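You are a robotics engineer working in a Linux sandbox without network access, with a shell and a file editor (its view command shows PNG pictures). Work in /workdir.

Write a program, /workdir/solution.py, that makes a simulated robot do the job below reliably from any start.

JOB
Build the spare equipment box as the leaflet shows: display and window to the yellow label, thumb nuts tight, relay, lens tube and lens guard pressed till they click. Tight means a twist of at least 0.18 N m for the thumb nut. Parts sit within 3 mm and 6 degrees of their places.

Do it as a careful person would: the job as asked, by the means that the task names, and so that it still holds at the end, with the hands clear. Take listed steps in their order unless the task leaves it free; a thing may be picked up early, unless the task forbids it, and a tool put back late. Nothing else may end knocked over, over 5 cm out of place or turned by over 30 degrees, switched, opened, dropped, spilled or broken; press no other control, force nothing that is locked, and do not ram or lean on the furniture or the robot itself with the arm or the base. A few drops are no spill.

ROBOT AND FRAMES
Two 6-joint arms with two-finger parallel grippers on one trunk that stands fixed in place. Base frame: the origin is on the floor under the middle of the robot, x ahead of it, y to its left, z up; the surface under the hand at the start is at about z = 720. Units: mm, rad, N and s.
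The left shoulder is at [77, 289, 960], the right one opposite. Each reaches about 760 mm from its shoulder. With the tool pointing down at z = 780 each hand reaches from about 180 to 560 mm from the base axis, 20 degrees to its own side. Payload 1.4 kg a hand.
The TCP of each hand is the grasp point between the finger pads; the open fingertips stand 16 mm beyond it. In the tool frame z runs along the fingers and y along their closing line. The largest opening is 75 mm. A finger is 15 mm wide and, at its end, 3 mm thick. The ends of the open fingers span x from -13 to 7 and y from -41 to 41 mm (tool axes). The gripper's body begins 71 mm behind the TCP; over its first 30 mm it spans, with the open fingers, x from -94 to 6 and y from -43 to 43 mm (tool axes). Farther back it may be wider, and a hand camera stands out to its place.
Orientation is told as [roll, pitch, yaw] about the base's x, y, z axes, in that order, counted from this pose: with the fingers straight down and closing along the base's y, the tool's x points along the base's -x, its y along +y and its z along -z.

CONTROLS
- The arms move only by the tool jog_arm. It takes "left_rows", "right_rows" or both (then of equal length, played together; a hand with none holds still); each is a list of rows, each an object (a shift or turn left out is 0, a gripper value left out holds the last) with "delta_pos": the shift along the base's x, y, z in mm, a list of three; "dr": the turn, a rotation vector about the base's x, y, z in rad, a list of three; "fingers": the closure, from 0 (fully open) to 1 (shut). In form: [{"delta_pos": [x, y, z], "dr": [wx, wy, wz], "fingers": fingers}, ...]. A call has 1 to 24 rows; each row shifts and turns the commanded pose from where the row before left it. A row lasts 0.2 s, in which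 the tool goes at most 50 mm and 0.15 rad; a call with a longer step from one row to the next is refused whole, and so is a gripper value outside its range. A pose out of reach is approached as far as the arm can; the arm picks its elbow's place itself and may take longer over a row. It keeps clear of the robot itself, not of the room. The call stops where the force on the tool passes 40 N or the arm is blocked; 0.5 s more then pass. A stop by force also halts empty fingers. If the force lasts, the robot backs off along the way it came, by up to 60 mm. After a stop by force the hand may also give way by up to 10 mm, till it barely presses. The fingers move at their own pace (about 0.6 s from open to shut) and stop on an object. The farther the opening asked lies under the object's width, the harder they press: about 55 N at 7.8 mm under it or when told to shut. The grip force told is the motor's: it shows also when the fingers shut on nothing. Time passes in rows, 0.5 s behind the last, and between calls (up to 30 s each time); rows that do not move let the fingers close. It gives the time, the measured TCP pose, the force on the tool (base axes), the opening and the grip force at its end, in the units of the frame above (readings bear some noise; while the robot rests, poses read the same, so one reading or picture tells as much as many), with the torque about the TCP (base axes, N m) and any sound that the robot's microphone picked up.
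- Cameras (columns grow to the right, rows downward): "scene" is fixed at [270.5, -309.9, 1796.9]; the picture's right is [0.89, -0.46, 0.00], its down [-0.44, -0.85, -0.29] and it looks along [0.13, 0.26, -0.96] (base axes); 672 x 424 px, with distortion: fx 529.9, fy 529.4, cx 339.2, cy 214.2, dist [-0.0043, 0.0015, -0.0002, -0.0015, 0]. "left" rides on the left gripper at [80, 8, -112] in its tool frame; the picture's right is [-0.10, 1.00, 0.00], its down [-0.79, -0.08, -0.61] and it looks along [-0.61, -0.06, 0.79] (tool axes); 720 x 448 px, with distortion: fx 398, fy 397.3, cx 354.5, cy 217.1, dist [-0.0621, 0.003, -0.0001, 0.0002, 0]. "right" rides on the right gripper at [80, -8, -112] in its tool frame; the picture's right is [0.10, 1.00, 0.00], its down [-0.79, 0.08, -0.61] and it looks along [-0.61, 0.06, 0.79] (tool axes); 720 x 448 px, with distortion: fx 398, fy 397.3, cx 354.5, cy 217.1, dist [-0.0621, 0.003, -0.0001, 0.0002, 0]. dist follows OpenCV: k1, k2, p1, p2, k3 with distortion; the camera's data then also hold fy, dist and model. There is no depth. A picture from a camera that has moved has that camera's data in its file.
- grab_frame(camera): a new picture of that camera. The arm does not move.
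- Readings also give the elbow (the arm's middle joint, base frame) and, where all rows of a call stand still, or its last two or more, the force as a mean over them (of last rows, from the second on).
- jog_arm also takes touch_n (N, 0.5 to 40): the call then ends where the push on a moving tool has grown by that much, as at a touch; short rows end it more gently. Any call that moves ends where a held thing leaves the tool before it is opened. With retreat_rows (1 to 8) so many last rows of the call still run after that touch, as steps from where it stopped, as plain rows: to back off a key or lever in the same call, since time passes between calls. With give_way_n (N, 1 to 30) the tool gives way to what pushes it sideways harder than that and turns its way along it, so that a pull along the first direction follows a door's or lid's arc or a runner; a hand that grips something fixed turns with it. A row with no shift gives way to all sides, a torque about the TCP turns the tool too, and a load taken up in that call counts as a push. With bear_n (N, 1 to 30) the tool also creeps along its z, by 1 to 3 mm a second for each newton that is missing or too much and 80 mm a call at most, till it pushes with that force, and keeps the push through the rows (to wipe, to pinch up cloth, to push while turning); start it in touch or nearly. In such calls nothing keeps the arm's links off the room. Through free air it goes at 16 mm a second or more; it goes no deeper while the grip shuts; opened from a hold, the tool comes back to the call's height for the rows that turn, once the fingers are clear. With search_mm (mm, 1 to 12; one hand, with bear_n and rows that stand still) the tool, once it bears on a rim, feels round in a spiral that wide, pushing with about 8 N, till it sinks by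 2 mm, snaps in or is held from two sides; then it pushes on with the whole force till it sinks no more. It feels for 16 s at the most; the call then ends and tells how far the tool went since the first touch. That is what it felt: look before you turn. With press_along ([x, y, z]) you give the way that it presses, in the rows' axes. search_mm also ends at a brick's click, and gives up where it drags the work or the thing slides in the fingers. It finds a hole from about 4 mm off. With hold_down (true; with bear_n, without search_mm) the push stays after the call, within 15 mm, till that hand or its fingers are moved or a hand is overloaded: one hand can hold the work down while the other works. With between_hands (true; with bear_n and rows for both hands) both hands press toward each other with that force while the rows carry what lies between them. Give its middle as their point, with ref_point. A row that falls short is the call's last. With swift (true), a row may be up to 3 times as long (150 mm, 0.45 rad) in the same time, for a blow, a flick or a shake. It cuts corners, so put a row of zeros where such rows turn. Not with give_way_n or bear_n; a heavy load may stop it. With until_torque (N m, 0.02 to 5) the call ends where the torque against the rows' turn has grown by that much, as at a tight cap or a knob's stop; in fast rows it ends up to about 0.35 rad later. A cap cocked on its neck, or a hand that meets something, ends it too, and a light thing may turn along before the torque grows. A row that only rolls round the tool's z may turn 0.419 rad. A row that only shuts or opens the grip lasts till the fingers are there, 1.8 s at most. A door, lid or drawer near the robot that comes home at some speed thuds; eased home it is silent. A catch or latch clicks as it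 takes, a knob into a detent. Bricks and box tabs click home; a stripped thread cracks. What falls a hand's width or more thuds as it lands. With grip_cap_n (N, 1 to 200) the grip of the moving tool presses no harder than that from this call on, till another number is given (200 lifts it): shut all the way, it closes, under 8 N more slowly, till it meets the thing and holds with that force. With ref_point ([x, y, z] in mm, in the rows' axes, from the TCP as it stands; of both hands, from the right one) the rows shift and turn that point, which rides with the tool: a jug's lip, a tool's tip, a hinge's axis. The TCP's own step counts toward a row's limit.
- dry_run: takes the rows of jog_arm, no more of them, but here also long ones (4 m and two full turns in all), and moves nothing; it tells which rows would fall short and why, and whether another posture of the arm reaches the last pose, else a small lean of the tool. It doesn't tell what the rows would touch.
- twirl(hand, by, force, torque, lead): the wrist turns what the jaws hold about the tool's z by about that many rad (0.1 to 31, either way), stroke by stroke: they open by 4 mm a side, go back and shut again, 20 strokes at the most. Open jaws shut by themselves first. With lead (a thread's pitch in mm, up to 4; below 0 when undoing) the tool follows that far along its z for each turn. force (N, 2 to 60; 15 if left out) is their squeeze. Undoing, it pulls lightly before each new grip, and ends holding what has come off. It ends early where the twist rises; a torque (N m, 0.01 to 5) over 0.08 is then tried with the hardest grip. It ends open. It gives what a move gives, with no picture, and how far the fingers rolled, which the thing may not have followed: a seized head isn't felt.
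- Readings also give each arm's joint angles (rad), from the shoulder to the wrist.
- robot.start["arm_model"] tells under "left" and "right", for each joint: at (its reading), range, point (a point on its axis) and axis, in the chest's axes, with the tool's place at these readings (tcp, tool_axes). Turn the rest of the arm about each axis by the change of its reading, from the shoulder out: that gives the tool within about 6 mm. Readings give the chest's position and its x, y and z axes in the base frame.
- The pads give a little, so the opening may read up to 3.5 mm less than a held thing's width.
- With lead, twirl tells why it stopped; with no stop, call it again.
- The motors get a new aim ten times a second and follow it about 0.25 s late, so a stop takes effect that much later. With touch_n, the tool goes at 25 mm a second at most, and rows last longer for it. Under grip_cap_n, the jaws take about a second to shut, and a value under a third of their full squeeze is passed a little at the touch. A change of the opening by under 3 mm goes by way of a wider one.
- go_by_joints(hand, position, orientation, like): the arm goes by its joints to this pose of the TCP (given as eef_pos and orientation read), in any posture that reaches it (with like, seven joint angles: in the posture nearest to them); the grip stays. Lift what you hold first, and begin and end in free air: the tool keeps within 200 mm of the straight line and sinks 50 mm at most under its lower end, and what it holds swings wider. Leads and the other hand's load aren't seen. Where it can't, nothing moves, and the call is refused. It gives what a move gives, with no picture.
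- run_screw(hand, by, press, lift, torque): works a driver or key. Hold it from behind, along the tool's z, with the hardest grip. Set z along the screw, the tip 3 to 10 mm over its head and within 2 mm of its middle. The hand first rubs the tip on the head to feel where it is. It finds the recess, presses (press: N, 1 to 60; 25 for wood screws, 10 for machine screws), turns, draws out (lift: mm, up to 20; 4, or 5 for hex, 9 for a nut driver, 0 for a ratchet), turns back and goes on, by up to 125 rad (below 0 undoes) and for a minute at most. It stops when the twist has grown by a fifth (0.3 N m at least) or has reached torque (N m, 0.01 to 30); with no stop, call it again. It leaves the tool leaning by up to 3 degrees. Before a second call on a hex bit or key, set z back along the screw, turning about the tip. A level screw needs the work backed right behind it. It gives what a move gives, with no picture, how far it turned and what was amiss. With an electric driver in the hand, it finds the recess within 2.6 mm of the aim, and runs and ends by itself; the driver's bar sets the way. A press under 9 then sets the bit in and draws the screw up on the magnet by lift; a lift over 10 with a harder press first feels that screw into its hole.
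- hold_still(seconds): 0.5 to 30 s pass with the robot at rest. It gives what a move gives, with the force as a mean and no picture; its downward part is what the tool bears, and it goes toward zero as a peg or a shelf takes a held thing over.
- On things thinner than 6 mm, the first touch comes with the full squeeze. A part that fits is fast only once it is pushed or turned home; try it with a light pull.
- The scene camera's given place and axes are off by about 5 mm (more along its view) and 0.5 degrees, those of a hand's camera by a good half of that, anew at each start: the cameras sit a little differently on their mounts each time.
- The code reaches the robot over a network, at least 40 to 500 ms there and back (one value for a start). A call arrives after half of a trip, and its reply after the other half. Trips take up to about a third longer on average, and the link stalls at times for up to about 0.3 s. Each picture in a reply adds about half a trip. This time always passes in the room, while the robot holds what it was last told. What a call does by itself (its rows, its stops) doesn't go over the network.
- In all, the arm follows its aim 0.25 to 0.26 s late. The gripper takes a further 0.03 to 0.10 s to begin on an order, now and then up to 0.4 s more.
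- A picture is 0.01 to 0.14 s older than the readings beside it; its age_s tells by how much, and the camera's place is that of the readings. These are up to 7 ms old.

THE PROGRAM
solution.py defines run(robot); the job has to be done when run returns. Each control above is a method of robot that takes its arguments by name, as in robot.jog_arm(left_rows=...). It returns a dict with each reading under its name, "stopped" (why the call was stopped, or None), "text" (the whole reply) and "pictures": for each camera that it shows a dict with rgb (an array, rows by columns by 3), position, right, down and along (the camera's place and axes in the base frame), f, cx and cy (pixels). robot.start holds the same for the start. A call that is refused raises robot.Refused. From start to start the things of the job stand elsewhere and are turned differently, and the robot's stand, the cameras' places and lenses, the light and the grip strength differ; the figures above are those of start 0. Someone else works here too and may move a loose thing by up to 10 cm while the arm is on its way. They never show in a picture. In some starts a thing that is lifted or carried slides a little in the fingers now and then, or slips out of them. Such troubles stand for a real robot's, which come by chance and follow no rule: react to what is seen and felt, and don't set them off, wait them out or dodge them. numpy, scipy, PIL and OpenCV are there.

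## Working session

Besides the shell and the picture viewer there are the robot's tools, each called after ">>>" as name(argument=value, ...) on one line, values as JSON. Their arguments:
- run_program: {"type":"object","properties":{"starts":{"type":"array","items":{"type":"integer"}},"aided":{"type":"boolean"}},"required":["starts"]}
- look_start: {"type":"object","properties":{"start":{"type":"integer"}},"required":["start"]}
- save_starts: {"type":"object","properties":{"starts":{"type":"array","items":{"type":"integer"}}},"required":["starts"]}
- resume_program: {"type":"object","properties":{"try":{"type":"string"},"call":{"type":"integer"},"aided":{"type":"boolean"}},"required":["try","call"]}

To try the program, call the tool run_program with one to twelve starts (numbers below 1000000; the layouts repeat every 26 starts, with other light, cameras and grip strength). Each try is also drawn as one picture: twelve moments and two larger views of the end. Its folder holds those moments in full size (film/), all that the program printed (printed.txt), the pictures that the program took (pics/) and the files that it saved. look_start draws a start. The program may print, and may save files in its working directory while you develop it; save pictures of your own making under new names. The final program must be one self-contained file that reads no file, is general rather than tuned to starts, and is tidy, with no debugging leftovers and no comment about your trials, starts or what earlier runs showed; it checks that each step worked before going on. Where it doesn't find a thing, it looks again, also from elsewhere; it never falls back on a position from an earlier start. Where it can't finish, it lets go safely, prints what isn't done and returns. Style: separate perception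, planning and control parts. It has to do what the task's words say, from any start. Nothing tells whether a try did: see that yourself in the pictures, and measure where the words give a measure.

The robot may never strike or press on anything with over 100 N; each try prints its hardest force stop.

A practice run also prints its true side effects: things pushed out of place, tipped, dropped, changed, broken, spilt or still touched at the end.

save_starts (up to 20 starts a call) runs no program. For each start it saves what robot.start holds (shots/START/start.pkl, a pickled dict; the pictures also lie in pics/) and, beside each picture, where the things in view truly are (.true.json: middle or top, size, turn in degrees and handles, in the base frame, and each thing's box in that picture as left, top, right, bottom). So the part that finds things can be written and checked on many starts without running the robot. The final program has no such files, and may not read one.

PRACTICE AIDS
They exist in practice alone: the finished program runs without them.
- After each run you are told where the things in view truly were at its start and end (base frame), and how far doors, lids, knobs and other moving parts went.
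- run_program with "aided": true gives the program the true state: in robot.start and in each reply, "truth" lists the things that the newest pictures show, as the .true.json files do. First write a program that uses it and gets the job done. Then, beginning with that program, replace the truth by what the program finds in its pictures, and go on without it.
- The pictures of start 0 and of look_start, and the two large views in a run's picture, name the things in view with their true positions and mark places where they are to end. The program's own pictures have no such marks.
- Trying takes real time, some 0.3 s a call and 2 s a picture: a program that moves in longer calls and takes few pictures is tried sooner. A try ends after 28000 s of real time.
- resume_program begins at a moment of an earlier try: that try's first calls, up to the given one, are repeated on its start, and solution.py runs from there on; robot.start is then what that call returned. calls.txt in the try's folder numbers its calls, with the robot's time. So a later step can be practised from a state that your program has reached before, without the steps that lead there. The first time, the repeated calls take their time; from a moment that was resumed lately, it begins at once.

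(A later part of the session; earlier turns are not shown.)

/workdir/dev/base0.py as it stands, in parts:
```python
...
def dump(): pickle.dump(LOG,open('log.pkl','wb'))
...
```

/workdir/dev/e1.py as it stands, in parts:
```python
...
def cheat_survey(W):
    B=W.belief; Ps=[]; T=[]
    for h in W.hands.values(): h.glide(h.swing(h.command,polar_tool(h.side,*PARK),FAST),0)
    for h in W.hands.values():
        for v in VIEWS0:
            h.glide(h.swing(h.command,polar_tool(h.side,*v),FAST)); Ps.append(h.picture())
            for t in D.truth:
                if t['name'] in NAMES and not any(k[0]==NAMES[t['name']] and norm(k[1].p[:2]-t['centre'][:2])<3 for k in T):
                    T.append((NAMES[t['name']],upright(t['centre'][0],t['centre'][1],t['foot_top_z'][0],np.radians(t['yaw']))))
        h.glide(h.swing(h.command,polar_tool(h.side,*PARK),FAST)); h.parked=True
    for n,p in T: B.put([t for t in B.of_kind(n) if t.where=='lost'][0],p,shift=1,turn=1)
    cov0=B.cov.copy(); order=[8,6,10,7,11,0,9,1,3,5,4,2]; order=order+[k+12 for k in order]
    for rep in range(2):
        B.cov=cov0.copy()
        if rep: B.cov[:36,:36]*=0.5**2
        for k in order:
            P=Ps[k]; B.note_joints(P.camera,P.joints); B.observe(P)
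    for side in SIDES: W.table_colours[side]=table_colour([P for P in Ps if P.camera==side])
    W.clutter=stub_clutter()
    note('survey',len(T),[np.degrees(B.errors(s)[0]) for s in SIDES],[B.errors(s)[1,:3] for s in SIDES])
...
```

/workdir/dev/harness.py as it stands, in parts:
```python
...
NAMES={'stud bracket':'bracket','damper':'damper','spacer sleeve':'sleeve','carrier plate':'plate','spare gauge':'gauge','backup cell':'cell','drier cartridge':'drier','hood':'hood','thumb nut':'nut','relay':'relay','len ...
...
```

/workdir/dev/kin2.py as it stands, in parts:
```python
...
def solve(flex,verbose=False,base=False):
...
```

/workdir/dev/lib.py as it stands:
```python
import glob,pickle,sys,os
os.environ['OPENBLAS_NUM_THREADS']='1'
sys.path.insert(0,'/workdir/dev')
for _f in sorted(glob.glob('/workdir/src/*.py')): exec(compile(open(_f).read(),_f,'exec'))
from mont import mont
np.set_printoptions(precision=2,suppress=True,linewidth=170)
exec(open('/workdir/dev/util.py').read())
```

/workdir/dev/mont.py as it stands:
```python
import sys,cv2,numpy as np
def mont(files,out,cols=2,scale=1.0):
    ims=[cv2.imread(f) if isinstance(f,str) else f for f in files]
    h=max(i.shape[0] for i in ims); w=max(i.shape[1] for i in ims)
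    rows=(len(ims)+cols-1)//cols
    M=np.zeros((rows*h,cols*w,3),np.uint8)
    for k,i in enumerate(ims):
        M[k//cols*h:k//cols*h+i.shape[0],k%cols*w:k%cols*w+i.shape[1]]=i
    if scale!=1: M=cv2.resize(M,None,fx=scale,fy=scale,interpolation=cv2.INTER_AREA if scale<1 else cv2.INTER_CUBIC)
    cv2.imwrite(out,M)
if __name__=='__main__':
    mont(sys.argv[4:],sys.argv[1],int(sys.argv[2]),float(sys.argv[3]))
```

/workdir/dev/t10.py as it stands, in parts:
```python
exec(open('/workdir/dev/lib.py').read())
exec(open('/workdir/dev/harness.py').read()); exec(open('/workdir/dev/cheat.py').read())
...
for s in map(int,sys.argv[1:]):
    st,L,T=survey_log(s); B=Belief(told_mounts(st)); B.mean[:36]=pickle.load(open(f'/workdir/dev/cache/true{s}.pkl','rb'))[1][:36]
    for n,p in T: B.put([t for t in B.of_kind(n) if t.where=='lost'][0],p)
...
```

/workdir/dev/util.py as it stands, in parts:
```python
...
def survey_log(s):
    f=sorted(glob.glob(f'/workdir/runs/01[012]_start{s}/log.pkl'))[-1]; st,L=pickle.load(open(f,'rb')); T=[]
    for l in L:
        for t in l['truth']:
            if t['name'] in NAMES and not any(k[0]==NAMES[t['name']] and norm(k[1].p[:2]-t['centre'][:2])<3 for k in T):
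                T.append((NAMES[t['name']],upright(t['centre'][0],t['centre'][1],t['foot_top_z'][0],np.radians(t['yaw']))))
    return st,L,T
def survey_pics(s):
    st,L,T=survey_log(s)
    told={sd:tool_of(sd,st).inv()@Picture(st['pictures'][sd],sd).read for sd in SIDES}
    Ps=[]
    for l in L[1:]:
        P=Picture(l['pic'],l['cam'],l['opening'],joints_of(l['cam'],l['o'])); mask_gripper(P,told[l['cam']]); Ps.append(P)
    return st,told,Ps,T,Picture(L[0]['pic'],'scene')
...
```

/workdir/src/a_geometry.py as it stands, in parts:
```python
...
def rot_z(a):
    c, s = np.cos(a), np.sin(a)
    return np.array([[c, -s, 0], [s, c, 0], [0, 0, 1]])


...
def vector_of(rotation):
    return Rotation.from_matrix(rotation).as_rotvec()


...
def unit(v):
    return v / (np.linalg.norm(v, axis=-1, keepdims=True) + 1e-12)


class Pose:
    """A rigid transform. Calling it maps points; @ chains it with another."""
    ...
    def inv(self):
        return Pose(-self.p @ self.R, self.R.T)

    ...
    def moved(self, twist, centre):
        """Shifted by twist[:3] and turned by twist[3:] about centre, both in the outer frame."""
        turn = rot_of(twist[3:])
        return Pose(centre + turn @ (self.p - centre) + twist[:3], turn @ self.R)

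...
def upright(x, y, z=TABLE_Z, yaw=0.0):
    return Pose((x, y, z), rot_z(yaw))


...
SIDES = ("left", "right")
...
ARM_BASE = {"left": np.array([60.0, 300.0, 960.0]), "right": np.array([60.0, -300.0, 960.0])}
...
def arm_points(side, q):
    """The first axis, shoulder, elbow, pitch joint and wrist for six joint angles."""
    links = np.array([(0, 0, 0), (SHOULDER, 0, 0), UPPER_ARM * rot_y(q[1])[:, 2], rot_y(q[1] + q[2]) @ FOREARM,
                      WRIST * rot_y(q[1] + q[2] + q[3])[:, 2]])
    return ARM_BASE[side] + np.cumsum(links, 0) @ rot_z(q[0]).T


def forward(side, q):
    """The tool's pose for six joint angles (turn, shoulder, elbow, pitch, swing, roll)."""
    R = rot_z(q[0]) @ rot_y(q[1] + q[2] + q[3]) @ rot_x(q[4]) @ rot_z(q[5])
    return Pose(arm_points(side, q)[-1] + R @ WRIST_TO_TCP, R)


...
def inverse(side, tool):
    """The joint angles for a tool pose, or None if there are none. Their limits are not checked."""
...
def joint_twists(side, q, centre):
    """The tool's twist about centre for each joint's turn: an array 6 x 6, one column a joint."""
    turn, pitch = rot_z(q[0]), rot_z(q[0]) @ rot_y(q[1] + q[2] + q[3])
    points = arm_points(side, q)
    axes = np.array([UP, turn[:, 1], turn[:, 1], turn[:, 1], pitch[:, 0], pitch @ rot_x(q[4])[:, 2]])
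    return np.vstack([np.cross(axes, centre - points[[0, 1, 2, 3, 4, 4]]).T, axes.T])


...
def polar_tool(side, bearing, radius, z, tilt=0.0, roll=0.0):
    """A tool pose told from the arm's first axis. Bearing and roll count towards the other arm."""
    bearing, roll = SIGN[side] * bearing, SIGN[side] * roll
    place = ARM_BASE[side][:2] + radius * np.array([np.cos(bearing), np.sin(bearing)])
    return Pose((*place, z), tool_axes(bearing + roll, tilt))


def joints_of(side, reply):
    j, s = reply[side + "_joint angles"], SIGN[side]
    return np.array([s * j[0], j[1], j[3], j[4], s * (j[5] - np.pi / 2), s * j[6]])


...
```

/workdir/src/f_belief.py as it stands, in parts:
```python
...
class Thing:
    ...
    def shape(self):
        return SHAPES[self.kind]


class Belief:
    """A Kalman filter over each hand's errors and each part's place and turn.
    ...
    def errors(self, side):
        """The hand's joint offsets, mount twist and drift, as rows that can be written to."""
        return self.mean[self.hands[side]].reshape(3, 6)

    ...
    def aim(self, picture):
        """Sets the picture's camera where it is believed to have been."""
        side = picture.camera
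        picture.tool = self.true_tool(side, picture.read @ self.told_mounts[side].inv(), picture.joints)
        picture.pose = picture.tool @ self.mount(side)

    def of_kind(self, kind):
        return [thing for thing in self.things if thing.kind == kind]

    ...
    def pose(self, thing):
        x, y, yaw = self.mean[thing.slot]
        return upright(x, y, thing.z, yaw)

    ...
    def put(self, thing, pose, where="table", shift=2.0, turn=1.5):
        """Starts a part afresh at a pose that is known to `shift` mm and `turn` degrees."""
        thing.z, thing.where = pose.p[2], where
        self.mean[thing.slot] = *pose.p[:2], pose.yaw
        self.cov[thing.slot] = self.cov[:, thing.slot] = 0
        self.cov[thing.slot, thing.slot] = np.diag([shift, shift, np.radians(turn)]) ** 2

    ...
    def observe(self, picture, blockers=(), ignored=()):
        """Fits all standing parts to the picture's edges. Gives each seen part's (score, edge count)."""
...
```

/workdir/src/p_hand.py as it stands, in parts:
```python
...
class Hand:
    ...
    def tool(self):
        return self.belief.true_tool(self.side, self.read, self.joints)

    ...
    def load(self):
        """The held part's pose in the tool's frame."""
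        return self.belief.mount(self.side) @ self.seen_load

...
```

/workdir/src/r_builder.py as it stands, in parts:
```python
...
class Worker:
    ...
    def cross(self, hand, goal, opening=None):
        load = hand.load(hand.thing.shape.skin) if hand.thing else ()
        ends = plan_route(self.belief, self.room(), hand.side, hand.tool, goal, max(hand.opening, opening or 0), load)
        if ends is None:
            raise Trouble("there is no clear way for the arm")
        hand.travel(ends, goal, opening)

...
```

```bash
cd /workdir; tail -32 runs/013_start28/log.txt | cut -c1-260; echo; tail -42 runs/013_start34/log.txt | cut -c1-260
```

```text
[131 240s]     ~ jog_a r 2 [-0.6  0.3 20.7]  at [447.2, 29.1, 787.3] F [-2.7, -3.2, -1.4] op 12.1  
[131 240s]  put_down M(sleeve#13 G(right w14 t0 h98 o34 c0.5 at[450.   3. 758.] ) -> P([ 338. -248.  720.] y116) h11)
[132 246s]     ~ jog_a r 24 [-106.2 -261.9   -7.7]  at [342.8, -232.2, 783.2] F [-0.3, 0.2, 2.0] op 12.1  
[133 246s]     look damper#2:0.91/73[-5.9 -0.5] damper#4:0.74/73[-5.1  1.5] gauge#6:0.66/95[-7.7 -6.5] sleeve#12:0.76/25[ 0.5 -2.3] | low:  tool [ 332.2 -237.5  780.4]
[134 249s]     ~ jog_a r 2 [  9.2  -7.7 -15.3]  at [349.7, -240.9, 767.6] F [4.0, 0.5, -1.5] op 12.1  
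[135 250s]     ~ jog_a r 2 [-0.4  1.6 -4.3]  at [350.1, -239.4, 765.0] F [-2.7, -1.6, 7.0] op 12.1  
[136 252s]     ~ jog_a r 2 [0. 0. 0.]  at [349.5, -239.4, 764.4] F [-1.5, -1.7, 1.9] op 24.1  
[137 253s]     ~ jog_a r 4 [-1.9 -0.2 39.4]  at [348.2, -239.9, 802.6] F [1.0, 0.0, -1.4] op 24.1  
[138 253s]     look sleeve#13:0.64/97[-6.5 -1.5] damper#2:0.92/68[-5.9 -0.5] nut#16:0.81/49[-6.5 -1.9] damper#4:0.75/68[-5.2  1.4] | low:  tool [ 337.5 -245.9  799.3]
[138 253s] pull bracket#0 Drag(P([595.2 -21.3 720. ] y-146)->P([305.9   3.2 720. ] y138) G(right w5 t20 h23 o25 c1.3 at[567. -88. 764.] ) ['sleeve#13', 'damper#2', 'drier#9', 'nut#16', 'damper#4'] c14.0)
[138 253s]  reach_for bracket#0 G(right w5 t20 h23 o25 c1.3 at[567. -88. 764.] )
[139 258s]     ~ jog_a r 15 [231.2 162.4  89.2]  at [584.4, -74.4, 895.3] F [-8.4, -3.1, -1.1] op 25.1  
[140 258s]     look bracket#0:0.04/272[-2.8 -4.4] hood#15:0.02/41[-6.2 -4.2] cell#8:0.01/51[-0.1 -3.4] sleeve#14:0.25/55[ 0.4 -5.5] | low: plate#5:0.10/272 tool [574.3 -91.5 876.2]
[140 258s]   TROUBLE the bracket is not where it was
[140 258s]  TROUBLE the bracket is not where it was
[140 258s] Traceback (most recent call last):
  File "solution.py", line 1820, in run
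    W.draw_bracket(); checkpoint(W,'drawn')
    ~~~~~~~~~~~~~~^^
  File "solution.py", line 1681, in draw_bracket
    self.pull(bracket, drag)
    ~~~~~~~~~^^^^^^^^^^^^^^^
  File "solution.py", line 1742, in g
    r=f(self,*a,**k)
  File "solution.py", line 1684, in pull
    hand = self.reach_for(bracket, drag.grips[0])
  File "solution.py", line 1742, in g
    r=f(self,*a,**k)
  File "solution.py", line 1622, in reach_for
    raise Trouble(f"the {thing.kind} is not where it was")
<run_path>.Trouble: the bracket is not where it was


[87 137s]     look sleeve#11:0.67/97[ 0.5 -0.7] damper#2:0.91/60[ 0.5 -0.2] damper#4:0.93/52[1.2 0.7] cell#8:0.79/51[0.6 0.7] | low:  tool [ 268.1 -139.5  793.9]
[87 137s] clear_away sleeve#14 [..]
[87 137s]  pick sleeve#14 G(left w14 t10 h-48 o34 c0.5 at[448.  47. 759.] )
[87 137s]   reach_for sleeve#14 G(left w14 t10 h-48 o34 c0.5 at[448.  47. 759.] )
[87 137s]    park right
[88 143s]       ~ jog_a r 21 [ -58.4 -352.8  186.8]  at [210.5, -495.7, 981.8] F [-0.2, 0.0, -1.8] op 23.8  
[89 148s]      ~ jog_a l 24 [ 238.4 -454.4  -49.6]  at [453.3, 40.3, 929.7] F [-6.9, 4.2, -2.5] op 34.0  
[90 150s]      ~ jog_a l 4 [   0.5   -0.4 -104.2]  at [455.0, 39.8, 826.4] F [-1.1, 0.6, 1.7] op 34.0  
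[91 150s]      look sleeve#14:0.76/93[-0.4  0.7] bracket#0:0.69/158[-0.2  1. ] damper#1:0.95/54[-1.3  2.3] plate#5:0.92/108[-2.3  1.7] | low:  tool [453.2  52.3 819.3]
[92 151s]      ~ jog_a l 3 [ -4.7  -6.1 -32.2]  at [450.7, 35.3, 794.3] F [-1.1, 0.9, 2.7] op 34.0  
[93 151s]      look sleeve#14:0.83/100[-0.4  0.8] bracket#0:0.77/119[-0.2  1.1] damper#1:0.94/57[-1.3  2.3] plate#5:0.93/29[-2.3  1.7] | low:  tool [450.3  50.1 787.6]
[94 153s]      ~ jog_a l 3 [ -1.4  -2.3 -27.9]  at [448.5, 32.0, 766.6] F [-0.4, 0.7, 1.3] op 34.0  
[95 153s]     look sleeve#14:0.82/108[-0.5  0.8] sleeve#13:0.91/30[-1.7  1. ] bracket#0:0.77/72[-0.2  1.1] damper#1:0.93/59[-1.3  2.3] | low:  tool [448.1  47.1 759.8]
[96 154s]     ~ jog_a l 2 [0. 0. 0.]  at [450.0, 33.0, 766.4] F [-2.9, 2.3, 0.5] op 12.7  
[97 154s]     look sleeve#14:0.66/56[-0.6  1.1] sleeve#13:0.89/34[-1.7  1. ] bracket#0:0.40/50[0.8 2.1] damper#1:0.93/59[-1.3  2.3] | low:  tool [449.9  48.5 759.4]
[98 156s]     ~ jog_a l 2 [ 1.6  0.4 20.1]  at [449.8, 33.9, 783.7] F [0.5, -0.1, -2.2] op 12.7  
[98 156s]  put_down M(sleeve#14 G(left w14 t10 h-48 o34 c0.5 at[448.  47. 759.] ) -> P([338. 184. 720.] y-78) h-23)
[99 159s]     ~ jog_a l 14 [-110.4  144.7   -4.4]  at [340.9, 177.5, 781.7] F [-1.9, 0.2, 1.8] op 12.7  
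[100 159s]     look drier#9:0.75/77[-2.6  0.4] sleeve#12:0.70/90[-2.8  0.4] plate#5:0.80/155[-2.4  1.8] bracket#0:0.69/47[0.8 2.1] | low:  tool [336.9 184.5 777.4]
[101 161s]     ~ jog_a l 2 [  2.2   0.5 -15.5]  at [342.3, 178.4, 766.3] F [-4.8, 0.5, 1.7] op 12.7  
[102 162s]     ~ jog_a l 2 [ 0.2  0.2 -4.3]  at [342.0, 178.6, 762.8] F [-2.6, 0.0, 9.2] op 12.7  
[103 163s]     ~ jog_a l 2 [0. 0. 0.]  at [342.1, 177.8, 762.3] F [-1.8, 0.7, 2.0] op 23.7  
[104 165s]     ~ jog_a l 4 [-0.2 -0.6 37.9]  at [341.9, 177.8, 798.2] F [0.5, 0.4, -1.4] op 23.7  
[105 165s]     look sleeve#14:0.82/98[-2.  -0.5] drier#9:0.71/74[-2.6  0.3] sleeve#12:0.69/87[-2.9  0.3] sleeve#13:0.72/46[-1.8  1. ] | low:  tool [337.4 185.4 793.7]
[105 165s] pull bracket#0 Drag(P([529.6 -41.4 720. ] y-90)->P([305.5   0.4 720. ] y-44) G(right w5 t20 h6 o25 c1.3 at[487.  16. 764.] ) ['sleeve#11', 'damper#2', 'sleeve#14'] c11.7)
[105 165s]  reach_for bracket#0 G(right w5 t20 h6 o25 c1.3 at[487.  16. 764.] )
[105 165s]   park left
[106 170s]      ~ jog_a l 19 [-119.9  320.2  179.4]  at [221.7, 497.8, 978.2] F [-0.2, -0.4, -1.1] op 23.7  
[107 175s]     ~ jog_a r 24 [280.1 457.3 -60.3]  at [488.8, -38.9, 923.1] F [-7.1, -4.4, -1.7] op 24.8  
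[108 177s]     ~ jog_a r 5 [ -7.1  50.1 -53.2]  at [482.9, 11.5, 870.2] F [-5.5, -5.6, -1.3] op 24.8  
[109 177s]     look bracket#0:0.66/316[0.8 2.1] sleeve#13:0.78/69[-1.7  1.1] damper#1:0.94/48[-1.4  2.4] damper#3:0.93/49[0.2 2.3] | low:  tool [482.2  16.3 870. ]
[110 179s]     ~ jog_a r 3 [  3.9   0.5 -26.5]  at [486.8, 11.7, 843.7] F [-0.8, -0.5, 0.9] op 24.8  
[111 179s]     look bracket#0:0.64/334[0.7 2.1] sleeve#13:0.83/76[-1.6  1.1] damper#1:0.86/44[-1.4  2.4] damper#3:0.92/51[0.2 2.3] | low:  tool [486.   16.1 843.4]
[112 181s]     ~ jog_a r 7 [  0.3   0.7 -78.8]  at [487.9, 12.5, 765.2] F [0.1, 0.4, 1.3] op 24.8  
[113 184s]    ~ jog_a r 2 [0. 0. 0.] {'grip_cap_n': np.int64(18)} at [487.6, 12.8, 763.5] F [4.3, 4.2, 0.1] op 5.5  
[114 189s]    ~ jog_a r 24 [-230.5   -2.1    0. ]  at [313.3, 13.6, 765.3] F [8.8, 0.1, -3.4] op 5.6  right hand out of reach, approached as far as the arm can: row 21 (row 21: the arm would meet the robot's body; short by 5.0 mm and 0.017 rad)
[115 191s]    ~ jog_a r 24 [-72.3  -4.8  -2. ]  at [310.7, 13.5, 765.5] F [7.8, -0.1, -4.4] op 5.6  right hand out of reach, approached as far as the arm can: row 7 (row 7: the arm would meet the robot's body; short by 3.0 mm and 0.0 rad)
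[116 192s]    ~ jog_a r 1 [-0.  0. -0.]  at [310.7, 13.5, 765.5] F [7.1, 0.6, -3.2] op 5.6  
[117 193s]    ~ jog_a r 2 [0. 0. 0.] {'grip_cap_n': np.int64(200)} at [292.1, 10.2, 762.6] F [-0.7, -1.5, 1.1] op 24.8  
[118 194s]    ~ jog_a r 8 [-18.7  -3.5  88.5]  at [292.1, 10.2, 762.6] F [-0.5, 0.0, 0.5] op 24.8  right hand out of reach, approached as far as the arm can: row 1 (row 1: the arm would meet the robot's body; short by 6.0 mm and 0.0 rad)
[119 194s]    look bracket#0:0.07/212[-75.5  18.3] sleeve#14:0.89/66[-2.  -0.4] drier#9:0.82/32[-2.5  0.3] sleeve#12:0.69/38[-2.8  0.4] | low: nut#16:0.27/28 tool [289.1  11.3 762.9]
[119 194s] CHECKPOINT drawn real 359s cpu 20s pics 45
```

```bash
cd /workdir && grep -v '~ jog' runs/013_start28/log.txt | cut -c1-200 | head -64
```

```text
[54 106s] survey 16 [array([-2.3, -2.4,  3.1, -5. , -3.9,  1.4]), array([-0.5,  3.8, -4. ,  5.8,  1.2,  1.4])] [array([ 0.1, -0.4, -1.2]), array([-0.6, -1.9,  2.3])]
[54 106s] CHECKPOINT survey real 183s cpu 10s pics 24
[54 106s] clear_away damper#4 [..]
[54 106s]  pick damper#4 G(right w20 t0 h38 o40 c0.0 at[323. -97. 740.] )
[54 106s]   reach_for damper#4 G(right w20 t0 h38 o40 c0.0 at[323. -97. 740.] )
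[56 122s]      look damper#4:0.80/76[-3.3  2.9] nut#17:0.74/68[-4.5 -0.2] damper#2:0.92/50[-1.1  2.4] nut#16:0.77/51[-1.4  0.8] | low:  tool [ 330.  -102.9  789.5]
[58 124s]      look damper#4:0.77/83[-3.4  2.9] nut#17:0.69/72[-4.6 -0.1] nut#16:0.79/34[-1.4  0.8] bracket#0:0.73/15[-2.  -3.4] | low:  tool [323.9 -99.7 754.2]
[60 126s]     look damper#4:0.70/86[-3.5  2.9] nut#16:0.84/5[-1.4  0.8] nut#17:0.67/72[-4.6 -0.1] bracket#0:0.68/11[-2.  -3.4] | low:  tool [322.8 -97.3 740.4]
[62 128s]     look damper#4:0.68/46[-3.8  3. ] damper#2:0.90/31[-1.1  2.3] nut#16:0.37/2[-1.4  0.8] nut#17:0.66/72[-4.6 -0.1] | low:  tool [322.1 -97.  740.4]
[63 130s]  put_down M(damper#4 G(right w20 t0 h38 o40 c0.0 at[323. -97. 740.] ) -> P([ 290. -152.  720.] y70) h33)
[65 132s]     look nut#17:0.68/46[-4.6 -0.1] damper#2:0.92/18[-1.1  2.3] hood#15:0.92/27[-6.1 -3.2] damper#1:0.87/8[4.4 1.9] | low:  tool [ 286.3 -151.3  760. ]
[70 139s]     look damper#4:0.68/80[-5.   3.7] nut#17:0.70/16[-4.6 -0.1] hood#15:0.91/39[-6.2 -3.2] damper#1:0.81/12[4.5 1.9] | low:  tool [ 289.6 -152.2  764.1]
[70 139s] clear_away damper#2 [..]
[70 139s]  pick damper#2 G(right w20 t0 h49 o40 c0.0 at[331.  17. 740.] )
[70 139s]   reach_for damper#2 G(right w20 t0 h49 o40 c0.0 at[331.  17. 740.] )
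[72 142s]      look damper#2:0.82/76[-1.3  2.1] drier#9:0.44/22[-0.5  0.5] nut#16:0.73/72[-1.5  0.6] sleeve#13:0.57/83[-1.9 -0.5] | low:  tool [339.   16.  787.3]
[74 145s]      look damper#2:0.78/83[-1.3  2. ] nut#16:0.75/74[-1.5  0.6] sleeve#13:0.55/86[-1.9 -0.6] damper#1:0.62/4[4.2 1.7] | low:  tool [332.   17.  757.3]
[76 147s]     look damper#2:0.78/88[-1.3  2. ] nut#16:0.71/77[-1.5  0.6] sleeve#13:0.53/90[-1.9 -0.6] bracket#0:0.71/39[-2.1 -3.5] | low:  tool [331.9  17.4 740.2]
[78 149s]     look damper#2:0.68/46[-1.6  1.9] nut#16:0.71/77[-1.5  0.6] sleeve#13:0.55/90[-1.9 -0.6] bracket#0:0.75/39[-2.1 -3.5] | low:  tool [331.6  16.9 740.1]
[79 151s]  put_down M(damper#2 G(right w20 t0 h49 o40 c0.0 at[331.  17. 740.] ) -> P([ 350. -188.  720.] y108) h21)
[81 155s]     look damper#4:0.70/83[-4.9  3. ] nut#17:0.77/22[-4.5 -0.4] nut#16:0.73/52[-1.5  0.5] hood#15:0.68/42[-6.1 -3.3] | low:  tool [ 345.6 -181.6  758.2]
[86 161s]     look damper#2:0.70/80[-5.7  0.8] damper#4:0.69/81[-4.9  2.9] nut#17:0.75/57[-4.5 -0.4] nut#16:0.70/58[-1.5  0.5] | low:  tool [ 350.6 -184.9  763.8]
[86 161s] clear_away drier#9 [..]
[86 161s]  pick drier#9 G(left w18 t0 h-36 o38 c0.1 at[404.  46. 750.] )
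[86 161s]   reach_for drier#9 G(left w18 t0 h-36 o38 c0.1 at[404.  46. 750.] )
[86 161s]    park right
[90 174s]      look drier#9:0.75/75[-0.5  0.2] nut#16:0.65/26[-1.4  0.4] sleeve#13:0.74/83[-1.9 -0.8] sleeve#12:0.77/83[ 1.2 -1.4] | low:  tool [395.   42.1 796.1]
[92 176s]      look drier#9:0.73/83[-0.5  0.2] nut#16:0.61/18[-1.4  0.4] sleeve#13:0.82/90[-1.8 -0.8] sleeve#12:0.75/90[ 1.3 -1.4] | low:  tool [402.1  45.2 773.8]
[94 178s]     look drier#9:0.66/92[-0.5  0.2] nut#16:0.53/8[-1.4  0.4] sleeve#13:0.86/83[-1.8 -0.8] sleeve#12:0.73/96[ 1.3 -1.4] | low:  tool [404.   45.  751.1]
[96 181s]     look drier#9:0.55/39[-0.2  0.1] nut#16:0.63/37[-1.4  0.3] sleeve#13:0.84/47[-1.8 -0.7] sleeve#12:0.73/96[ 1.3 -1.4] | low:  tool [404.2  45.2 751.2]
[97 183s]  put_down M(drier#9 G(left w18 t0 h-36 o38 c0.1 at[404.  46. 750.] ) -> P([398. 148. 720.] y85) h-24)
[99 185s]     look sleeve#12:0.57/39[ 1.3 -1.5] sleeve#11:0.79/93[ 2.9 -1.1] sleeve#13:0.62/61[-1.8 -0.8] nut#16:0.73/64[-1.4  0.3] | low:  tool [400.8 147.7 770.2]
[104 191s]     look drier#9:0.80/82[1.1 0. ] sleeve#12:0.77/80[ 1.3 -1.4] sleeve#11:0.78/90[ 2.9 -1.1] cell#8:0.32/5[ 0.9 -2.6] | low:  tool [398.  147.3 781.3]
[104 191s] clear_away nut#16 [..]
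[104 191s]  pick nut#16 G(right w25 t0 h25 o45 c0.0 at[409.  -9. 740.] )
[104 191s]   reach_for nut#16 G(right w25 t0 h25 o45 c0.0 at[409.  -9. 740.] )
[104 191s]    park left
[108 206s]      look nut#16:0.51/76[-1.4  0.2] sleeve#13:0.56/93[-1.9 -0.9] nut#17:0.31/9[-4.5 -0.6] drier#9:0.76/57[ 1.1 -0.1] | low:  tool [416.3  -7.5 784.1]
[110 208s]      look nut#16:0.47/78[-1.5  0.1] sleeve#13:0.69/100[-2.  -0.9] drier#9:0.78/60[ 1.1 -0.1] bracket#0:0.72/74[-2.2 -3.7] | low:  tool [411.3 -10.  755.8]
[112 210s]     look nut#16:0.50/83[-1.5  0.1] sleeve#13:0.73/102[-2. -1.] drier#9:0.77/62[ 1.1 -0. ] bracket#0:0.69/66[-2.2 -3.7] | low:  tool [409.4  -7.4 742.3]
[114 212s]     look nut#16:0.55/51[-1.2 -0.5] sleeve#13:0.25/52[-1. -3.] drier#9:0.74/62[ 1. -0.] bracket#0:0.71/67[-2.2 -3.7] | low:  tool [409.   -6.8 741. ]
[115 214s]  put_down M(nut#16 G(right w25 t0 h25 o45 c0.0 at[409.  -9. 740.] ) -> P([ 410. -236.  720.] y160) h10)
[117 219s]     look damper#2:0.76/83[-5.8  0.5] nut#17:0.80/71[-4.6 -0.8] gauge#6:0.53/123[-7.8 -6. ] sleeve#13:0.88/14[-2. -1.] | low:  tool [ 407.9 -229.4  761.1]
[122 225s]     look nut#16:0.59/78[-6.5 -0.9] nut#17:0.81/68[-4.6 -0.8] damper#2:0.72/72[-5.8  0.5] gauge#6:0.56/121[-7.8 -6. ] | low:  tool [ 412.  -234.3  762.3]
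[122 225s] clear_away sleeve#13 [..]
[122 225s]  pick sleeve#13 G(right w14 t0 h98 o34 c0.5 at[450.   3. 758.] )
[122 225s]   reach_for sleeve#13 G(right w14 t0 h98 o34 c0.5 at[450.   3. 758.] )
[124 231s]      look sleeve#13:0.62/90[-2.3 -1.5] cell#8:0.82/59[ 0.3 -3.1] bracket#0:0.71/117[-2.6 -4.2] drier#9:0.73/23[ 0.6 -0.6] | low:  tool [459.1  -1.  812.8]
[126 233s]      look sleeve#13:0.34/99[-2.4 -1.7] cell#8:0.79/63[ 0.1 -3.3] bracket#0:0.62/84[-2.7 -4.3] drier#9:0.70/15[ 0.5 -0.8] | low:  tool [449.9   3.  784.6]
[128 236s]     look sleeve#13:0.22/106[-2.4 -1.7] cell#8:0.73/67[ 0.  -3.3] bracket#0:0.62/65[-2.7 -4.3] plate#5:0.70/289[ 2.5 -4.3] | low:  tool [449.7   3.7 760.3]
[130 238s]     look sleeve#13:0.50/53[-1.7 -2.9] cell#8:0.75/67[-0.  -3.3] bracket#0:0.65/65[-2.7 -4.3] plate#5:0.72/295[ 2.4 -4.3] | low:  tool [449.6   3.9 760.7]
[131 240s]  put_down M(sleeve#13 G(right w14 t0 h98 o34 c0.5 at[450.   3. 758.] ) -> P([ 338. -248.  720.] y116) h11)
[133 246s]     look damper#2:0.91/73[-5.9 -0.5] damper#4:0.74/73[-5.1  1.5] gauge#6:0.66/95[-7.7 -6.5] sleeve#12:0.76/25[ 0.5 -2.3] | low:  tool [ 332.2 -237.5  780.4]
[138 253s]     look sleeve#13:0.64/97[-6.5 -1.5] damper#2:0.92/68[-5.9 -0.5] nut#16:0.81/49[-6.5 -1.9] damper#4:0.75/68[-5.2  1.4] | low:  tool [ 337.5 -245.9  799.3]
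[138 253s] pull bracket#0 Drag(P([595.2 -21.3 720. ] y-146)->P([305.9   3.2 720. ] y138) G(right w5 t20 h23 o25 c1.3 at[567. -88. 764.] ) ['sleeve#13', 'damper#2', 'drier#9', 'nut#16', 'damper#4'] c14
[138 253s]  reach_for bracket#0 G(right w5 t20 h23 o25 c1.3 at[567. -88. 764.] )
[140 258s]     look bracket#0:0.04/272[-2.8 -4.4] hood#15:0.02/41[-6.2 -4.2] cell#8:0.01/51[-0.1 -3.4] sleeve#14:0.25/55[ 0.4 -5.5] | low: plate#5:0.10/272 tool [574.3 -91.5 876.2]
[140 258s]   TROUBLE the bracket is not where it was
[140 258s]  TROUBLE the bracket is not where it was
[140 258s] Traceback (most recent call last):
  File "solution.py", line 1820, in run
    W.draw_bracket(); checkpoint(W,'drawn')
    ~~~~~~~~~~~~~~^^
  File "solution.py", line 1681, in draw_bracket
```

```bash
cd /workdir && cat > dev/k1.py <<'E'
exec(open('/workdir/dev/lib.py').read())
# per-picture camera pose + covariance given the truth
out={}
for s in map(int,sys.argv[1:]):
    st,told,Ps,T,_=survey_pics(s); _,L,_=survey_log(s); poses,mean=pickle.load(open(f'dev/cache/true{s}.pkl','rb')); rec=[]
    for k,P in enumerate(Ps):
        B=Belief(told); B.mean[:36]=mean[:36]; side=P.camera; h=B.hands[side]
        B.errors(side)[2]=0
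        Tk=[(NAMES[t['name']],upright(t['centre'][0],t['centre'][1],t['foot_top_z'][0],np.radians(t['yaw']))) for t in L[k+1]['truth'] if t['name'] in NAMES]
        for n,p in Tk: B.put([t for t in B.of_kind(n) if t.where=='lost'][0],p,shift=0.3,turn=0.3)
        B.cov[:36,:36]=0; B.cov[h,h][6:12,6:12]=np.diag([4,4,4,.015,.015,.015])**2
        C0=B.cov[h,h][6:12,6:12].copy(); m0=B.errors(side)[1].copy()
        sc=B.observe(P); n=sum(v[1] for v in sc.values()); q=sum(v[0]*v[1] for v in sc.values())/max(n,1)
        if n<60 or q<0.45: continue
        C=B.cov[h,h][6:12,6:12]; I=np.linalg.inv(C)-np.linalg.inv(C0)*0.95
        d=np.linalg.solve(I,np.linalg.inv(C)@(B.errors(side)[1]-m0)); B.errors(side)[1]=m0+d; B.aim(P)
        G=np.kron(np.eye(2),P.tool.R); prevq=Ps[k-1].joints if k%12 else inverse(side,polar_tool(side,-0.9,250,980))
        rec.append(dict(side=side,k=k,q=P.joints,prev=prevq,read=(P.read.p,P.read.R),pose=(P.pose.p,P.pose.R),C=G@np.linalg.inv(I)@G.T,n=n,score=q,told=(told[side].p,told[side].R)))
    pickle.dump(rec,open(f'dev/cache/cam{s}.pkl','wb')); print(s,len(rec),np.median([np.sqrt(np.diag(r['C'])) for r in rec],0)*[1,1,1,57,57,57],flush=True)
E
(python dev/k1.py $(seq 26 38) > /tmp/a.txt &  python dev/k1.py $(seq 39 51) > /tmp/b.txt; wait); cat /tmp/a.txt /tmp/b.txt | head -30
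```

```text
26 23 [0.61 0.61 0.78 0.09 0.1  0.07]
27 22 [0.65 0.6  0.68 0.09 0.09 0.07]
28 23 [0.67 0.61 0.68 0.09 0.1  0.08]
29 23 [0.68 0.73 0.77 0.09 0.11 0.07]
30 23 [0.7  0.81 0.9  0.11 0.1  0.07]
31 21 [0.61 0.62 0.64 0.09 0.1  0.07]
32 23 [0.66 0.59 0.74 0.1  0.1  0.07]
33 23 [0.74 0.67 0.79 0.1  0.11 0.07]
34 23 [0.76 0.62 0.78 0.09 0.1  0.08]
35 20 [0.63 0.74 0.65 0.09 0.1  0.07]
36 23 [0.64 0.58 0.72 0.09 0.09 0.07]
37 23 [0.7  0.65 0.71 0.09 0.1  0.08]
38 23 [0.65 0.68 0.75 0.09 0.1  0.07]
39 22 [0.73 0.68 0.78 0.1  0.1  0.07]
40 22 [0.7  0.65 0.74 0.09 0.1  0.08]
41 21 [0.6  0.66 0.73 0.09 0.1  0.07]
42 22 [0.68 0.59 0.65 0.09 0.1  0.07]
43 22 [0.72 0.68 0.74 0.1  0.1  0.08]
44 22 [0.65 0.58 0.66 0.09 0.1  0.07]
45 23 [0.76 0.66 0.8  0.09 0.11 0.08]
46 22 [0.82 0.81 0.82 0.11 0.12 0.09]
47 21 [0.59 0.63 0.74 0.09 0.1  0.08]
48 23 [0.63 0.58 0.76 0.09 0.1  0.06]
49 23 [0.7  0.65 0.69 0.11 0.11 0.08]
50 24 [0.69 0.63 0.75 0.09 0.1  0.08]
51 23 [0.63 0.64 0.76 0.09 0.1  0.07]
```

```bash
cd /workdir && cat > dev/k2.py <<'E'
exec(open('/workdir/dev/lib.py').read())
from scipy.optimize import minimize
def torques(side,q):
    pts=arm_points(side,q); T=forward(side,q); com=T((-30,0,-90)); 
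    masses=[(pts[1]+pts[2])/2,pts[2],(pts[2]+pts[3])/2,pts[3],pts[4],com]; m=[0.6,0.5,0.5,0.4,0.4,0.7]; first=[1,1,2,2,3,5]
    tau=np.zeros(6)
    for X,mm,j in zip(masses,m,first):
        J=joint_twists(side,q,X)[2]; J[j+1:]=0; tau+=-J*mm*9.81/1000
    return tau
names=[]; H=[]
for s in range(26,52):
    rec=pickle.load(open(f'dev/cache/cam{s}.pkl','rb')); mean=pickle.load(open(f'dev/cache/true{s}.pkl','rb'))[1]
    for si,side in enumerate(SIDES):
        e=mean[18*si:18*si+18].reshape(3,6); R=[r for r in rec if r['side']==side]; y=[];F=[];Cs=[];Js=[]
        for r in R:
            told=Pose(*r['told']); q=r['q']; tool=forward(side,q+e[0])@forward(side,q).inv()@Pose(*r['read'])@told.inv(); pred=tool@told; m=Pose(*r['pose'])
            J=joint_twists(side,q+e[0],pred.p); res=np.r_[m.p-pred.p,vector_of(m.R@pred.R.T)]+J@e[0]
            pts=arm_points(side,q); tau=torques(side,q); rad=rot_z(q[0])
            tw=lambda d:np.r_[d,0,0,0]
            f={'off':J,'mount':np.kron(np.eye(2),tool.R),'grav':(J*tau)[:,1:5],'gain':J*(q-[0,0.8,1.1,1.0,0,0]),'back':J*np.tanh((q-r['prev'])/0.02),
               'base':np.array([tw(a) for a in np.eye(3)]+[np.r_[np.cross(a,pred.p-ARM_BASE[side]),a] for a in np.eye(3)[:2]]).T,
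               'link':np.array([tw(rad[:,0]),tw(rad[:,1])]+[tw(unit(pts[i+1]-pts[i])) for i in (1,2,3)]).T,
               'sag':np.array([np.r_[np.cross(rad[:,1],pred.p-ARM_BASE[side]),rad[:,1]]*tau[1]]).T}
            y.append(res); F.append(f); Cs.append(r['C']); Js.append(J)
        H.append((s,side,np.concatenate(y),{k:np.vstack([f[k] for f in F]) for k in F[0]},Cs,Js))
from scipy.linalg import block_diag,cho_factor,cho_solve
deg=np.pi/180
init={'off':np.array([2,3,3,4,3,3])*deg,'mount':np.array([2.5,2.5,3,.005,.005,.005]),'drift':np.ones(6)*.2*deg,'grav':np.ones(4)*.1*deg,'gain':np.ones(6)*.005,'back':np.ones(6)*.1*deg,'base':np.array([1,1,1,.003,.003]),'link':np.ones(5),'sag':np.ones(1)*.1*deg}
def fit(keys,common=()):
    sizes=[len(init[k]) for k in keys]; x0=np.log(np.concatenate([init[k] for k in keys]))
    def run(x,ret=False):
        v=dict(zip(keys,np.split(np.exp(2*x),np.cumsum(sizes)[:-1]))); tot=0; Ks=[]; g=np.zeros_like(x); nc=sum(H[0][3][k].shape[1] for k in common); A=np.zeros((nc,nc)); b=np.zeros(nc)
        for s,side,y,F,Cs,Js in H:
            K=block_diag(*[C+(J*v['drift'])@J.T for C,J in zip(Cs,Js)])
            for k in keys:
                if k!='drift': K+=(F[k]*v[k])@F[k].T
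            Ki=np.linalg.inv(K); Ks.append((Ki,np.linalg.slogdet(K)[1]))
            if nc: X=np.hstack([F[k] for k in common]); A+=X.T@Ki@X; b+=X.T@Ki@y
        beta=np.linalg.solve(A+1e-9*np.eye(nc),b) if nc else b; chi=[]
        for (s,side,y,F,Cs,Js),(Ki,ld) in zip(H,Ks):
            r=y-(np.hstack([F[k] for k in common])@beta if nc else 0); a=Ki@r; tot+=0.5*(r@a+ld); W=Ki-np.outer(a,a); chi.append(r@a/len(r))
            gg=[]
            for k in keys:
                if k=='drift': gg.append(sum(np.einsum('ij,ik,kj->j',J,W[6*i:6*i+6,6*i:6*i+6],J) for i,J in enumerate(Js))*v[k])
                else: gg.append(np.einsum('ij,ij->j',F[k],W@F[k])*v[k])
            g+=np.concatenate(gg)
        if ret: return v,beta,np.sqrt(np.diag(np.linalg.inv(A+1e-9*np.eye(nc)))) if nc else b,chi
        return tot,g
    o=minimize(run,x0,jac=True,method='L-BFGS-B',options=dict(maxiter=40)); v,beta,sd,chi=run(o.x,True)
    print(keys,common,round(o.fun,1),'chi max',np.sort(chi)[-4:])
    sc={'mount':np.array([1,1,1,57.3,57.3,57.3]),'base':np.array([1,1,1,57.3,57.3]),'link':1,'gain':100}
    for k in keys: print('   ',k,np.sqrt(v[k])*sc.get(k,57.3))
    i=0
    for k in common: n=H[0][3][k].shape[1]; print('    mean',k,beta[i:i+n]*sc.get(k,57.3),'+-',sd[i:i+n]*sc.get(k,57.3)); i+=n
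fit(['off','mount','drift'])
fit(['off','mount','drift','grav','gain','back','base','link','sag'],['grav','back','sag'])
E
python dev/k2.py
```

```text
['off', 'mount', 'drift'] () -3584.4 chi max [3.33 3.66 4.57 8.08]
    off [0.79 1.5  1.79 2.36 1.43 1.89]
    mount [2.69 0.57 2.86 0.   0.   0.78]
    drift [0.56 0.29 0.53 0.34 0.43 0.53]
['off', 'mount', 'drift', 'grav', 'gain', 'back', 'base', 'link', 'sag'] ['grav', 'back', 'sag'] -8565.0 chi max [1.51 1.51 1.8  3.41]
    off [0.44 0.33 0.24 1.76 1.5  2.04]
    mount [2.24 1.09 2.38 0.17 0.17 0.73]
    drift [0.06 0.02 0.01 0.03 0.   0.  ]
    grav [0.   0.06 0.01 0.04]
    gain [0.05 0.02 0.01 0.01 0.07 0.  ]
    back [0.   0.   0.   0.   0.01 0.  ]
    base [8.78 2.51 0.26 0.17 0.86]
    link [0.35 0.55 0.37 0.2  0.63]
    sag [0.]
    mean grav [0.11 0.12 0.3  1.02] +- [0.06 0.01 0.03 0.12]
    mean back [-0.08 -0.04 -0.   -0.01 -0.05 -0.03] +- [0.   0.   0.   0.   0.01 0.01]
    mean sag [-0.05] +- [0.06]
```

```bash
cd /workdir && cat > dev/k3.py <<'E'
exec(open('/workdir/dev/lib.py').read())
src=open('/workdir/dev/k2.py').read(); exec(src[src.index('def torques'):src.index('names=[]')])
deg=np.pi/180
sd=np.r_[np.array([2,3,3,4,3,3])*deg,2.5,2.5,3,.004,.004,.012,10,10,5,1*deg,1*deg]
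rows=[]
for s in range(26,52):
    rec=pickle.load(open(f'dev/cache/cam{s}.pkl','rb'))
    for si,side in enumerate(SIDES):
        R=[r for r in rec if r['side']==side]
        for r in R:
            J=joint_twists(side,r['q'],r['pose'][0]); r['W']=np.linalg.inv(np.linalg.cholesky(r['C']+(J*(np.array([.08,.04,.04,.05,.05,.05])*deg)**2)@J.T))
            r['extra']=torques(side,r['q'])*np.array([0,.11,.12,.3,1.0,0])*deg+np.tanh((r['q']-r['prev'])/0.02)*np.array([-.08,-.04,0,0,-.05,-.03])*deg
        def res(z):
            x=z*sd; o=[z]
            for r in R:
                told=Pose(*r['told']); q=r['q']; tool=forward(side,q+x[:6]+r['extra'])@forward(side,q).inv()@Pose(*r['read'])@told.inv()
                pred=(tool@told.moved(x[6:12],told.p)).moved(np.r_[x[12:17],0],ARM_BASE[side]); m=Pose(*r['pose'])
                o.append(r['W']@np.r_[m.p-pred.p,vector_of(m.R@pred.R.T)])
            return np.concatenate(o)
        o=least_squares(res,np.zeros(17),loss='soft_l1',f_scale=2); x=o.x*sd; rows.append(x)
        if s<40: print(s,side[0],np.degrees(x[:6]).round(1),x[6:9].round(1),np.degrees(x[9:12]).round(1),x[12:15].round(1),np.degrees(x[15:]).round(1),round(2*o.cost/len(R)/6,2))
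rows=np.array(rows); np.save('dev/cache/k3.npy',rows); k=np.array([57.3]*6+[1]*3+[57.3]*3+[1]*3+[57.3]*2)
print(rows.mean(0)*k); print(rows.std(0)*k); print(np.corrcoef(rows.T)[[12,13,14,15,16]].round(1))
E
python dev/k3.py
```

```text
26 l [ 1.1 -0.8  0.3  0.2  3.3 -1.5] [ 0.3  4.  -3.8] [ 0.  -0.1 -0.6] [ 2.8  3.4 -0.9] [ 0.3 -0.7] 0.52
26 r [ 0.4 -0.5  0.1  1.1  1.2 -4.3] [-2.9 -1.   1.4] [-0.  0.  0.] [ 5.4  3.4 -2.2] [ 0.1 -1. ] 0.61
27 l [ 0.5 -0.9  0.2 -0.4  1.7  1. ] [ 1.4 -0.4 -2.3] [0.1 0.2 0.2] [ 0.5  2.3 -2.4] [ 0.2 -0.9] 0.59
27 r [-0.2 -0.4 -0.4 -0.4 -0.9  3. ] [-1.5  1.3  3.5] [-0.1  0.1 -0. ] [-2.6 -2.6 -3.7] [-0.1 -1. ] 0.76
28 l [-0.8 -0.8 -0.3 -3.9 -3.9  1.4] [-1.6 -0.6  1.2] [0.1 0.2 0.1] [-14.   -5.8  -0.5] [-0.4 -0.7] 0.61
28 r [ 0.4 -1.   0.7  4.3  1.1  1. ] [ 0.3 -2.3  2.5] [ 0.1 -0.   0.4] [22.4  1.5 -2.4] [-0.3 -0.2] 0.88
29 l [ 0.4 -1.1 -0.1  0.3  1.1 -3.1] [-0.1 -1.   3.9] [0.3 0.2 0. ] [ 0.3  0.7 -5. ] [ 0.1 -0.8] 0.5
29 r [ 0.6 -0.8  0.1  1.7  1.5 -0.4] [-0.4 -0.7  2.1] [-0.3  0.1  0.1] [ 9.   0.3 -3.1] [-0.2 -0.7] 0.73
30 l [ 0.5 -1.4 -0.1  1.9  2.2 -3.3] [-4.3  0.2  3.2] [ 0.3  0.1 -0.2] [ 7.4  5.5 -5. ] [ 0.2 -0.2] 0.54
30 r [ 0.2 -0.6 -0.5  0.   0.7 -5.1] [-1.   1.5  4.6] [-0.  -0.3 -0.5] [-2.  4. -3.] [ 0.1 -0.8] 0.84
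31 l [-0.  -0.5 -0.3  0.7 -0.2 -0.8] [-1.5  1.8 -2.5] [-0.1  0.  -0.3] [ 4.3 -1.5 -1.6] [ 0.2 -0.6] 0.73
31 r [-0.2 -0.7  0.4  2.1 -0.6 -0.4] [-1.8  0.6  2.1] [ 0.   0.1 -0.1] [11.9  0.5 -4.1] [-0.2 -0.9] 0.75
32 l [-0.  -1.  -0.1 -0.1  0.  -0.3] [ 2.  -2.4  1. ] [0.1 0.  0.4] [ 0.6 -1.6 -2.5] [ 0.3 -0.6] 0.46
32 r [ 0.2 -0.9  0.8  0.1  1.4  0.7] [ 0.2 -2.9 -2.6] [-0.   0.2  0.5] [5.8 1.9 0.5] [ 0.2 -0.8] 1.02
33 l [-0.1 -0.7  0.2 -0.  -0.3 -2.3] [-0.2  0.7 -3.4] [-0.2  0.1 -0.2] [ 0.4 -0.  -1.5] [ 0.  -0.8] 0.42
33 r [-0.   0.1 -0.3  2.1 -0.6  4.1] [-2.9  0.1  1.4] [-0.1  0.1  0.2] [ 9.6 -4.7 -4.7] [-0.1 -1.5] 0.93
34 l [ 0.7 -1.  -0.   3.2  2.4 -0.2] [-0.2 -2.   2.5] [-0.2  0.1  0.3] [14.   1.3 -4.3] [ 0.5 -0.2] 0.82
34 r [-0.7 -1.   0.4 -2.3 -2.5  0.9] [-1.8  1.4 -0.2] [ 0.1  0.2 -0.2] [-7.4 -2.8  0.2] [-0.5 -0.6] 0.45
35 l [-0.1 -1.1  0.1 -2.9 -0.4 -1.9] [-0.4 -0.7 -1. ] [ 0.2 -0.2  0. ] [-11.6   0.4   0.9] [ 0.2 -0.4] 0.6
35 r [ 0.1 -1.1  0.6  1.8  0.9 -0.5] [-1.  -0.2  2.9] [-0.1  0.   0. ] [11.   1.8 -1.3] [-0.1 -0.5] 0.43
36 l [ 1.  -0.6  0.   0.8  2.8 -1.5] [-0.7  1.3  1. ] [ 0.1 -0.2 -0.3] [ 7.2  2.  -2. ] [ 0.2 -0.9] 0.54
36 r [-0.4 -0.4  0.5 -1.  -2.   0.9] [-2.9  1.   0.3] [-0.1  0.2 -0.1] [ 0.6 -2.7  0.4] [-0.1 -1.2] 0.44
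37 l [ 0.1 -1.2  0.9  0.9 -0.3  2. ] [ 1.9  0.7 -2. ] [ 0.1 -0.2  0. ] [ 9.7 -3.7 -1.6] [-0.1 -0.4] 0.52
37 r [-0.5 -0.4  0.1  3.5 -1.7  2.1] [-3.1  1.5 -0.3] [-0.3 -0.2 -0.1] [16.8 -2.2 -6.6] [-0.1 -1.1] 0.97
38 l [-0.3 -0.3 -0.  -2.1 -1.7  1.6] [-2.2 -1.   1.1] [0.3 0.1 0.2] [-6.1 -4.5 -0.7] [-0.  -1.2] 0.51
38 r [-0.3 -0.6  0.1 -1.2 -1.1  0.9] [-0.4  1.4  1.2] [ 0.1 -0.2 -0.2] [-3.1 -1.  -0.4] [-0.  -0.9] 0.47
39 l [ 0.2 -1.   0.4  2.4  1.3  2.5] [ 0.9  3.5 -0.9] [-0.  -0.2 -0.3] [11.1  0.9 -3.7] [ 0.2 -0.7] 0.47
39 r [ 0.  -0.6 -0.6 -0.7 -0.3 -1.8] [-1.1  1.5  3.3] [-0.2 -0.2 -0.3] [-4.5  0.2 -2.6] [-0.1 -0.9] 0.9
[ 0.11 -0.75  0.08  0.32  0.28  0.3  -1.    0.2   0.45 -0.03  0.05 -0.    2.86 -0.35 -2.26  0.03 -0.74]
[0.41 0.37 0.39 1.92 1.48 2.02 2.2  1.4  2.18 0.16 0.17 0.25 8.43 2.49 1.81 0.19 0.34]
[[ 0.3  0.1  0.3  1.   0.4  0.  -0.  -0.   0.  -0.2 -0.1  0.   1.   0.3 -0.6  0.   0. ]
 [ 0.7 -0.4  0.2  0.3  0.8 -0.6  0.   0.   0.   0.  -0.3 -0.3  0.3  1.  -0.   0.4  0.4]
 [-0.1 -0.2  0.4 -0.7 -0.1 -0.2  0.2 -0.  -0.3  0.2  0.  -0.  -0.6 -0.   1.  -0.   0.2]
 [ 0.6 -0.3  0.   0.   0.7 -0.2  0.3 -0.  -0.3  0.1 -0.1 -0.   0.   0.4 -0.   1.   0.3]
 [ 0.2 -0.9  0.3 -0.   0.3 -0.2  0.3 -0.3 -0.2  0.1 -0.1  0.2  0.   0.4  0.2  0.3  1. ]]
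```

```bash
cd /workdir && cat > dev/k4.py <<'E'
exec(open('/workdir/dev/lib.py').read())
src=open('/workdir/dev/k2.py').read(); exec(src[src.index('def torques'):src.index('names=[]')])
rows=np.load('dev/cache/k3.npy'); deg=np.pi/180; out=[];out2=[]
for n,x in enumerate(rows):
    s=26+n//2; side=SIDES[n%2]; st=pickle.load(open(f'shots/{s-26}/start.pkl','rb')) if 0 else survey_log(s)[0]
    q0=joints_of(side,st); d=x[:6]+torques(side,q0)*np.array([0,.11,.12,.3,1.0,0])*deg
    T=forward(side,q0+d).moved(np.r_[x[12:17],0],ARM_BASE[side]); F=forward(side,q0)
    out.append(np.r_[T.p-F.p,np.degrees(vector_of(T.R@F.R.T))]); out2.append(np.r_[q0,F.p])
out=np.array(out); out2=np.array(out2)
for k in (0,1): print(out[k::2].mean(0),out[k::2].std(0), out2[k::2].mean(0),out2[k::2].std(0))
E
python dev/k4.py
```

```text
[-0.7  -0.15 -0.76 -0.16 -0.09 -0.2 ] [1.87 3.98 0.96 1.4  2.33 2.05] [ -0.31   0.31   1.54   1.29  -0.    -0.31 319.9  194.52 960.21] [  0.42   0.11   0.13   0.06   0.01   0.42  34.67 141.16  18.31]
[-0.56 -0.29 -0.27 -0.22  0.3  -0.16] [1.33 4.05 1.   1.42 1.62 2.24] [   0.23    0.22    1.61    1.31   -0.      0.23  317.14 -220.43  969.89] [  0.35   0.12   0.1    0.08   0.     0.35  30.42 109.93  24.87]
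```

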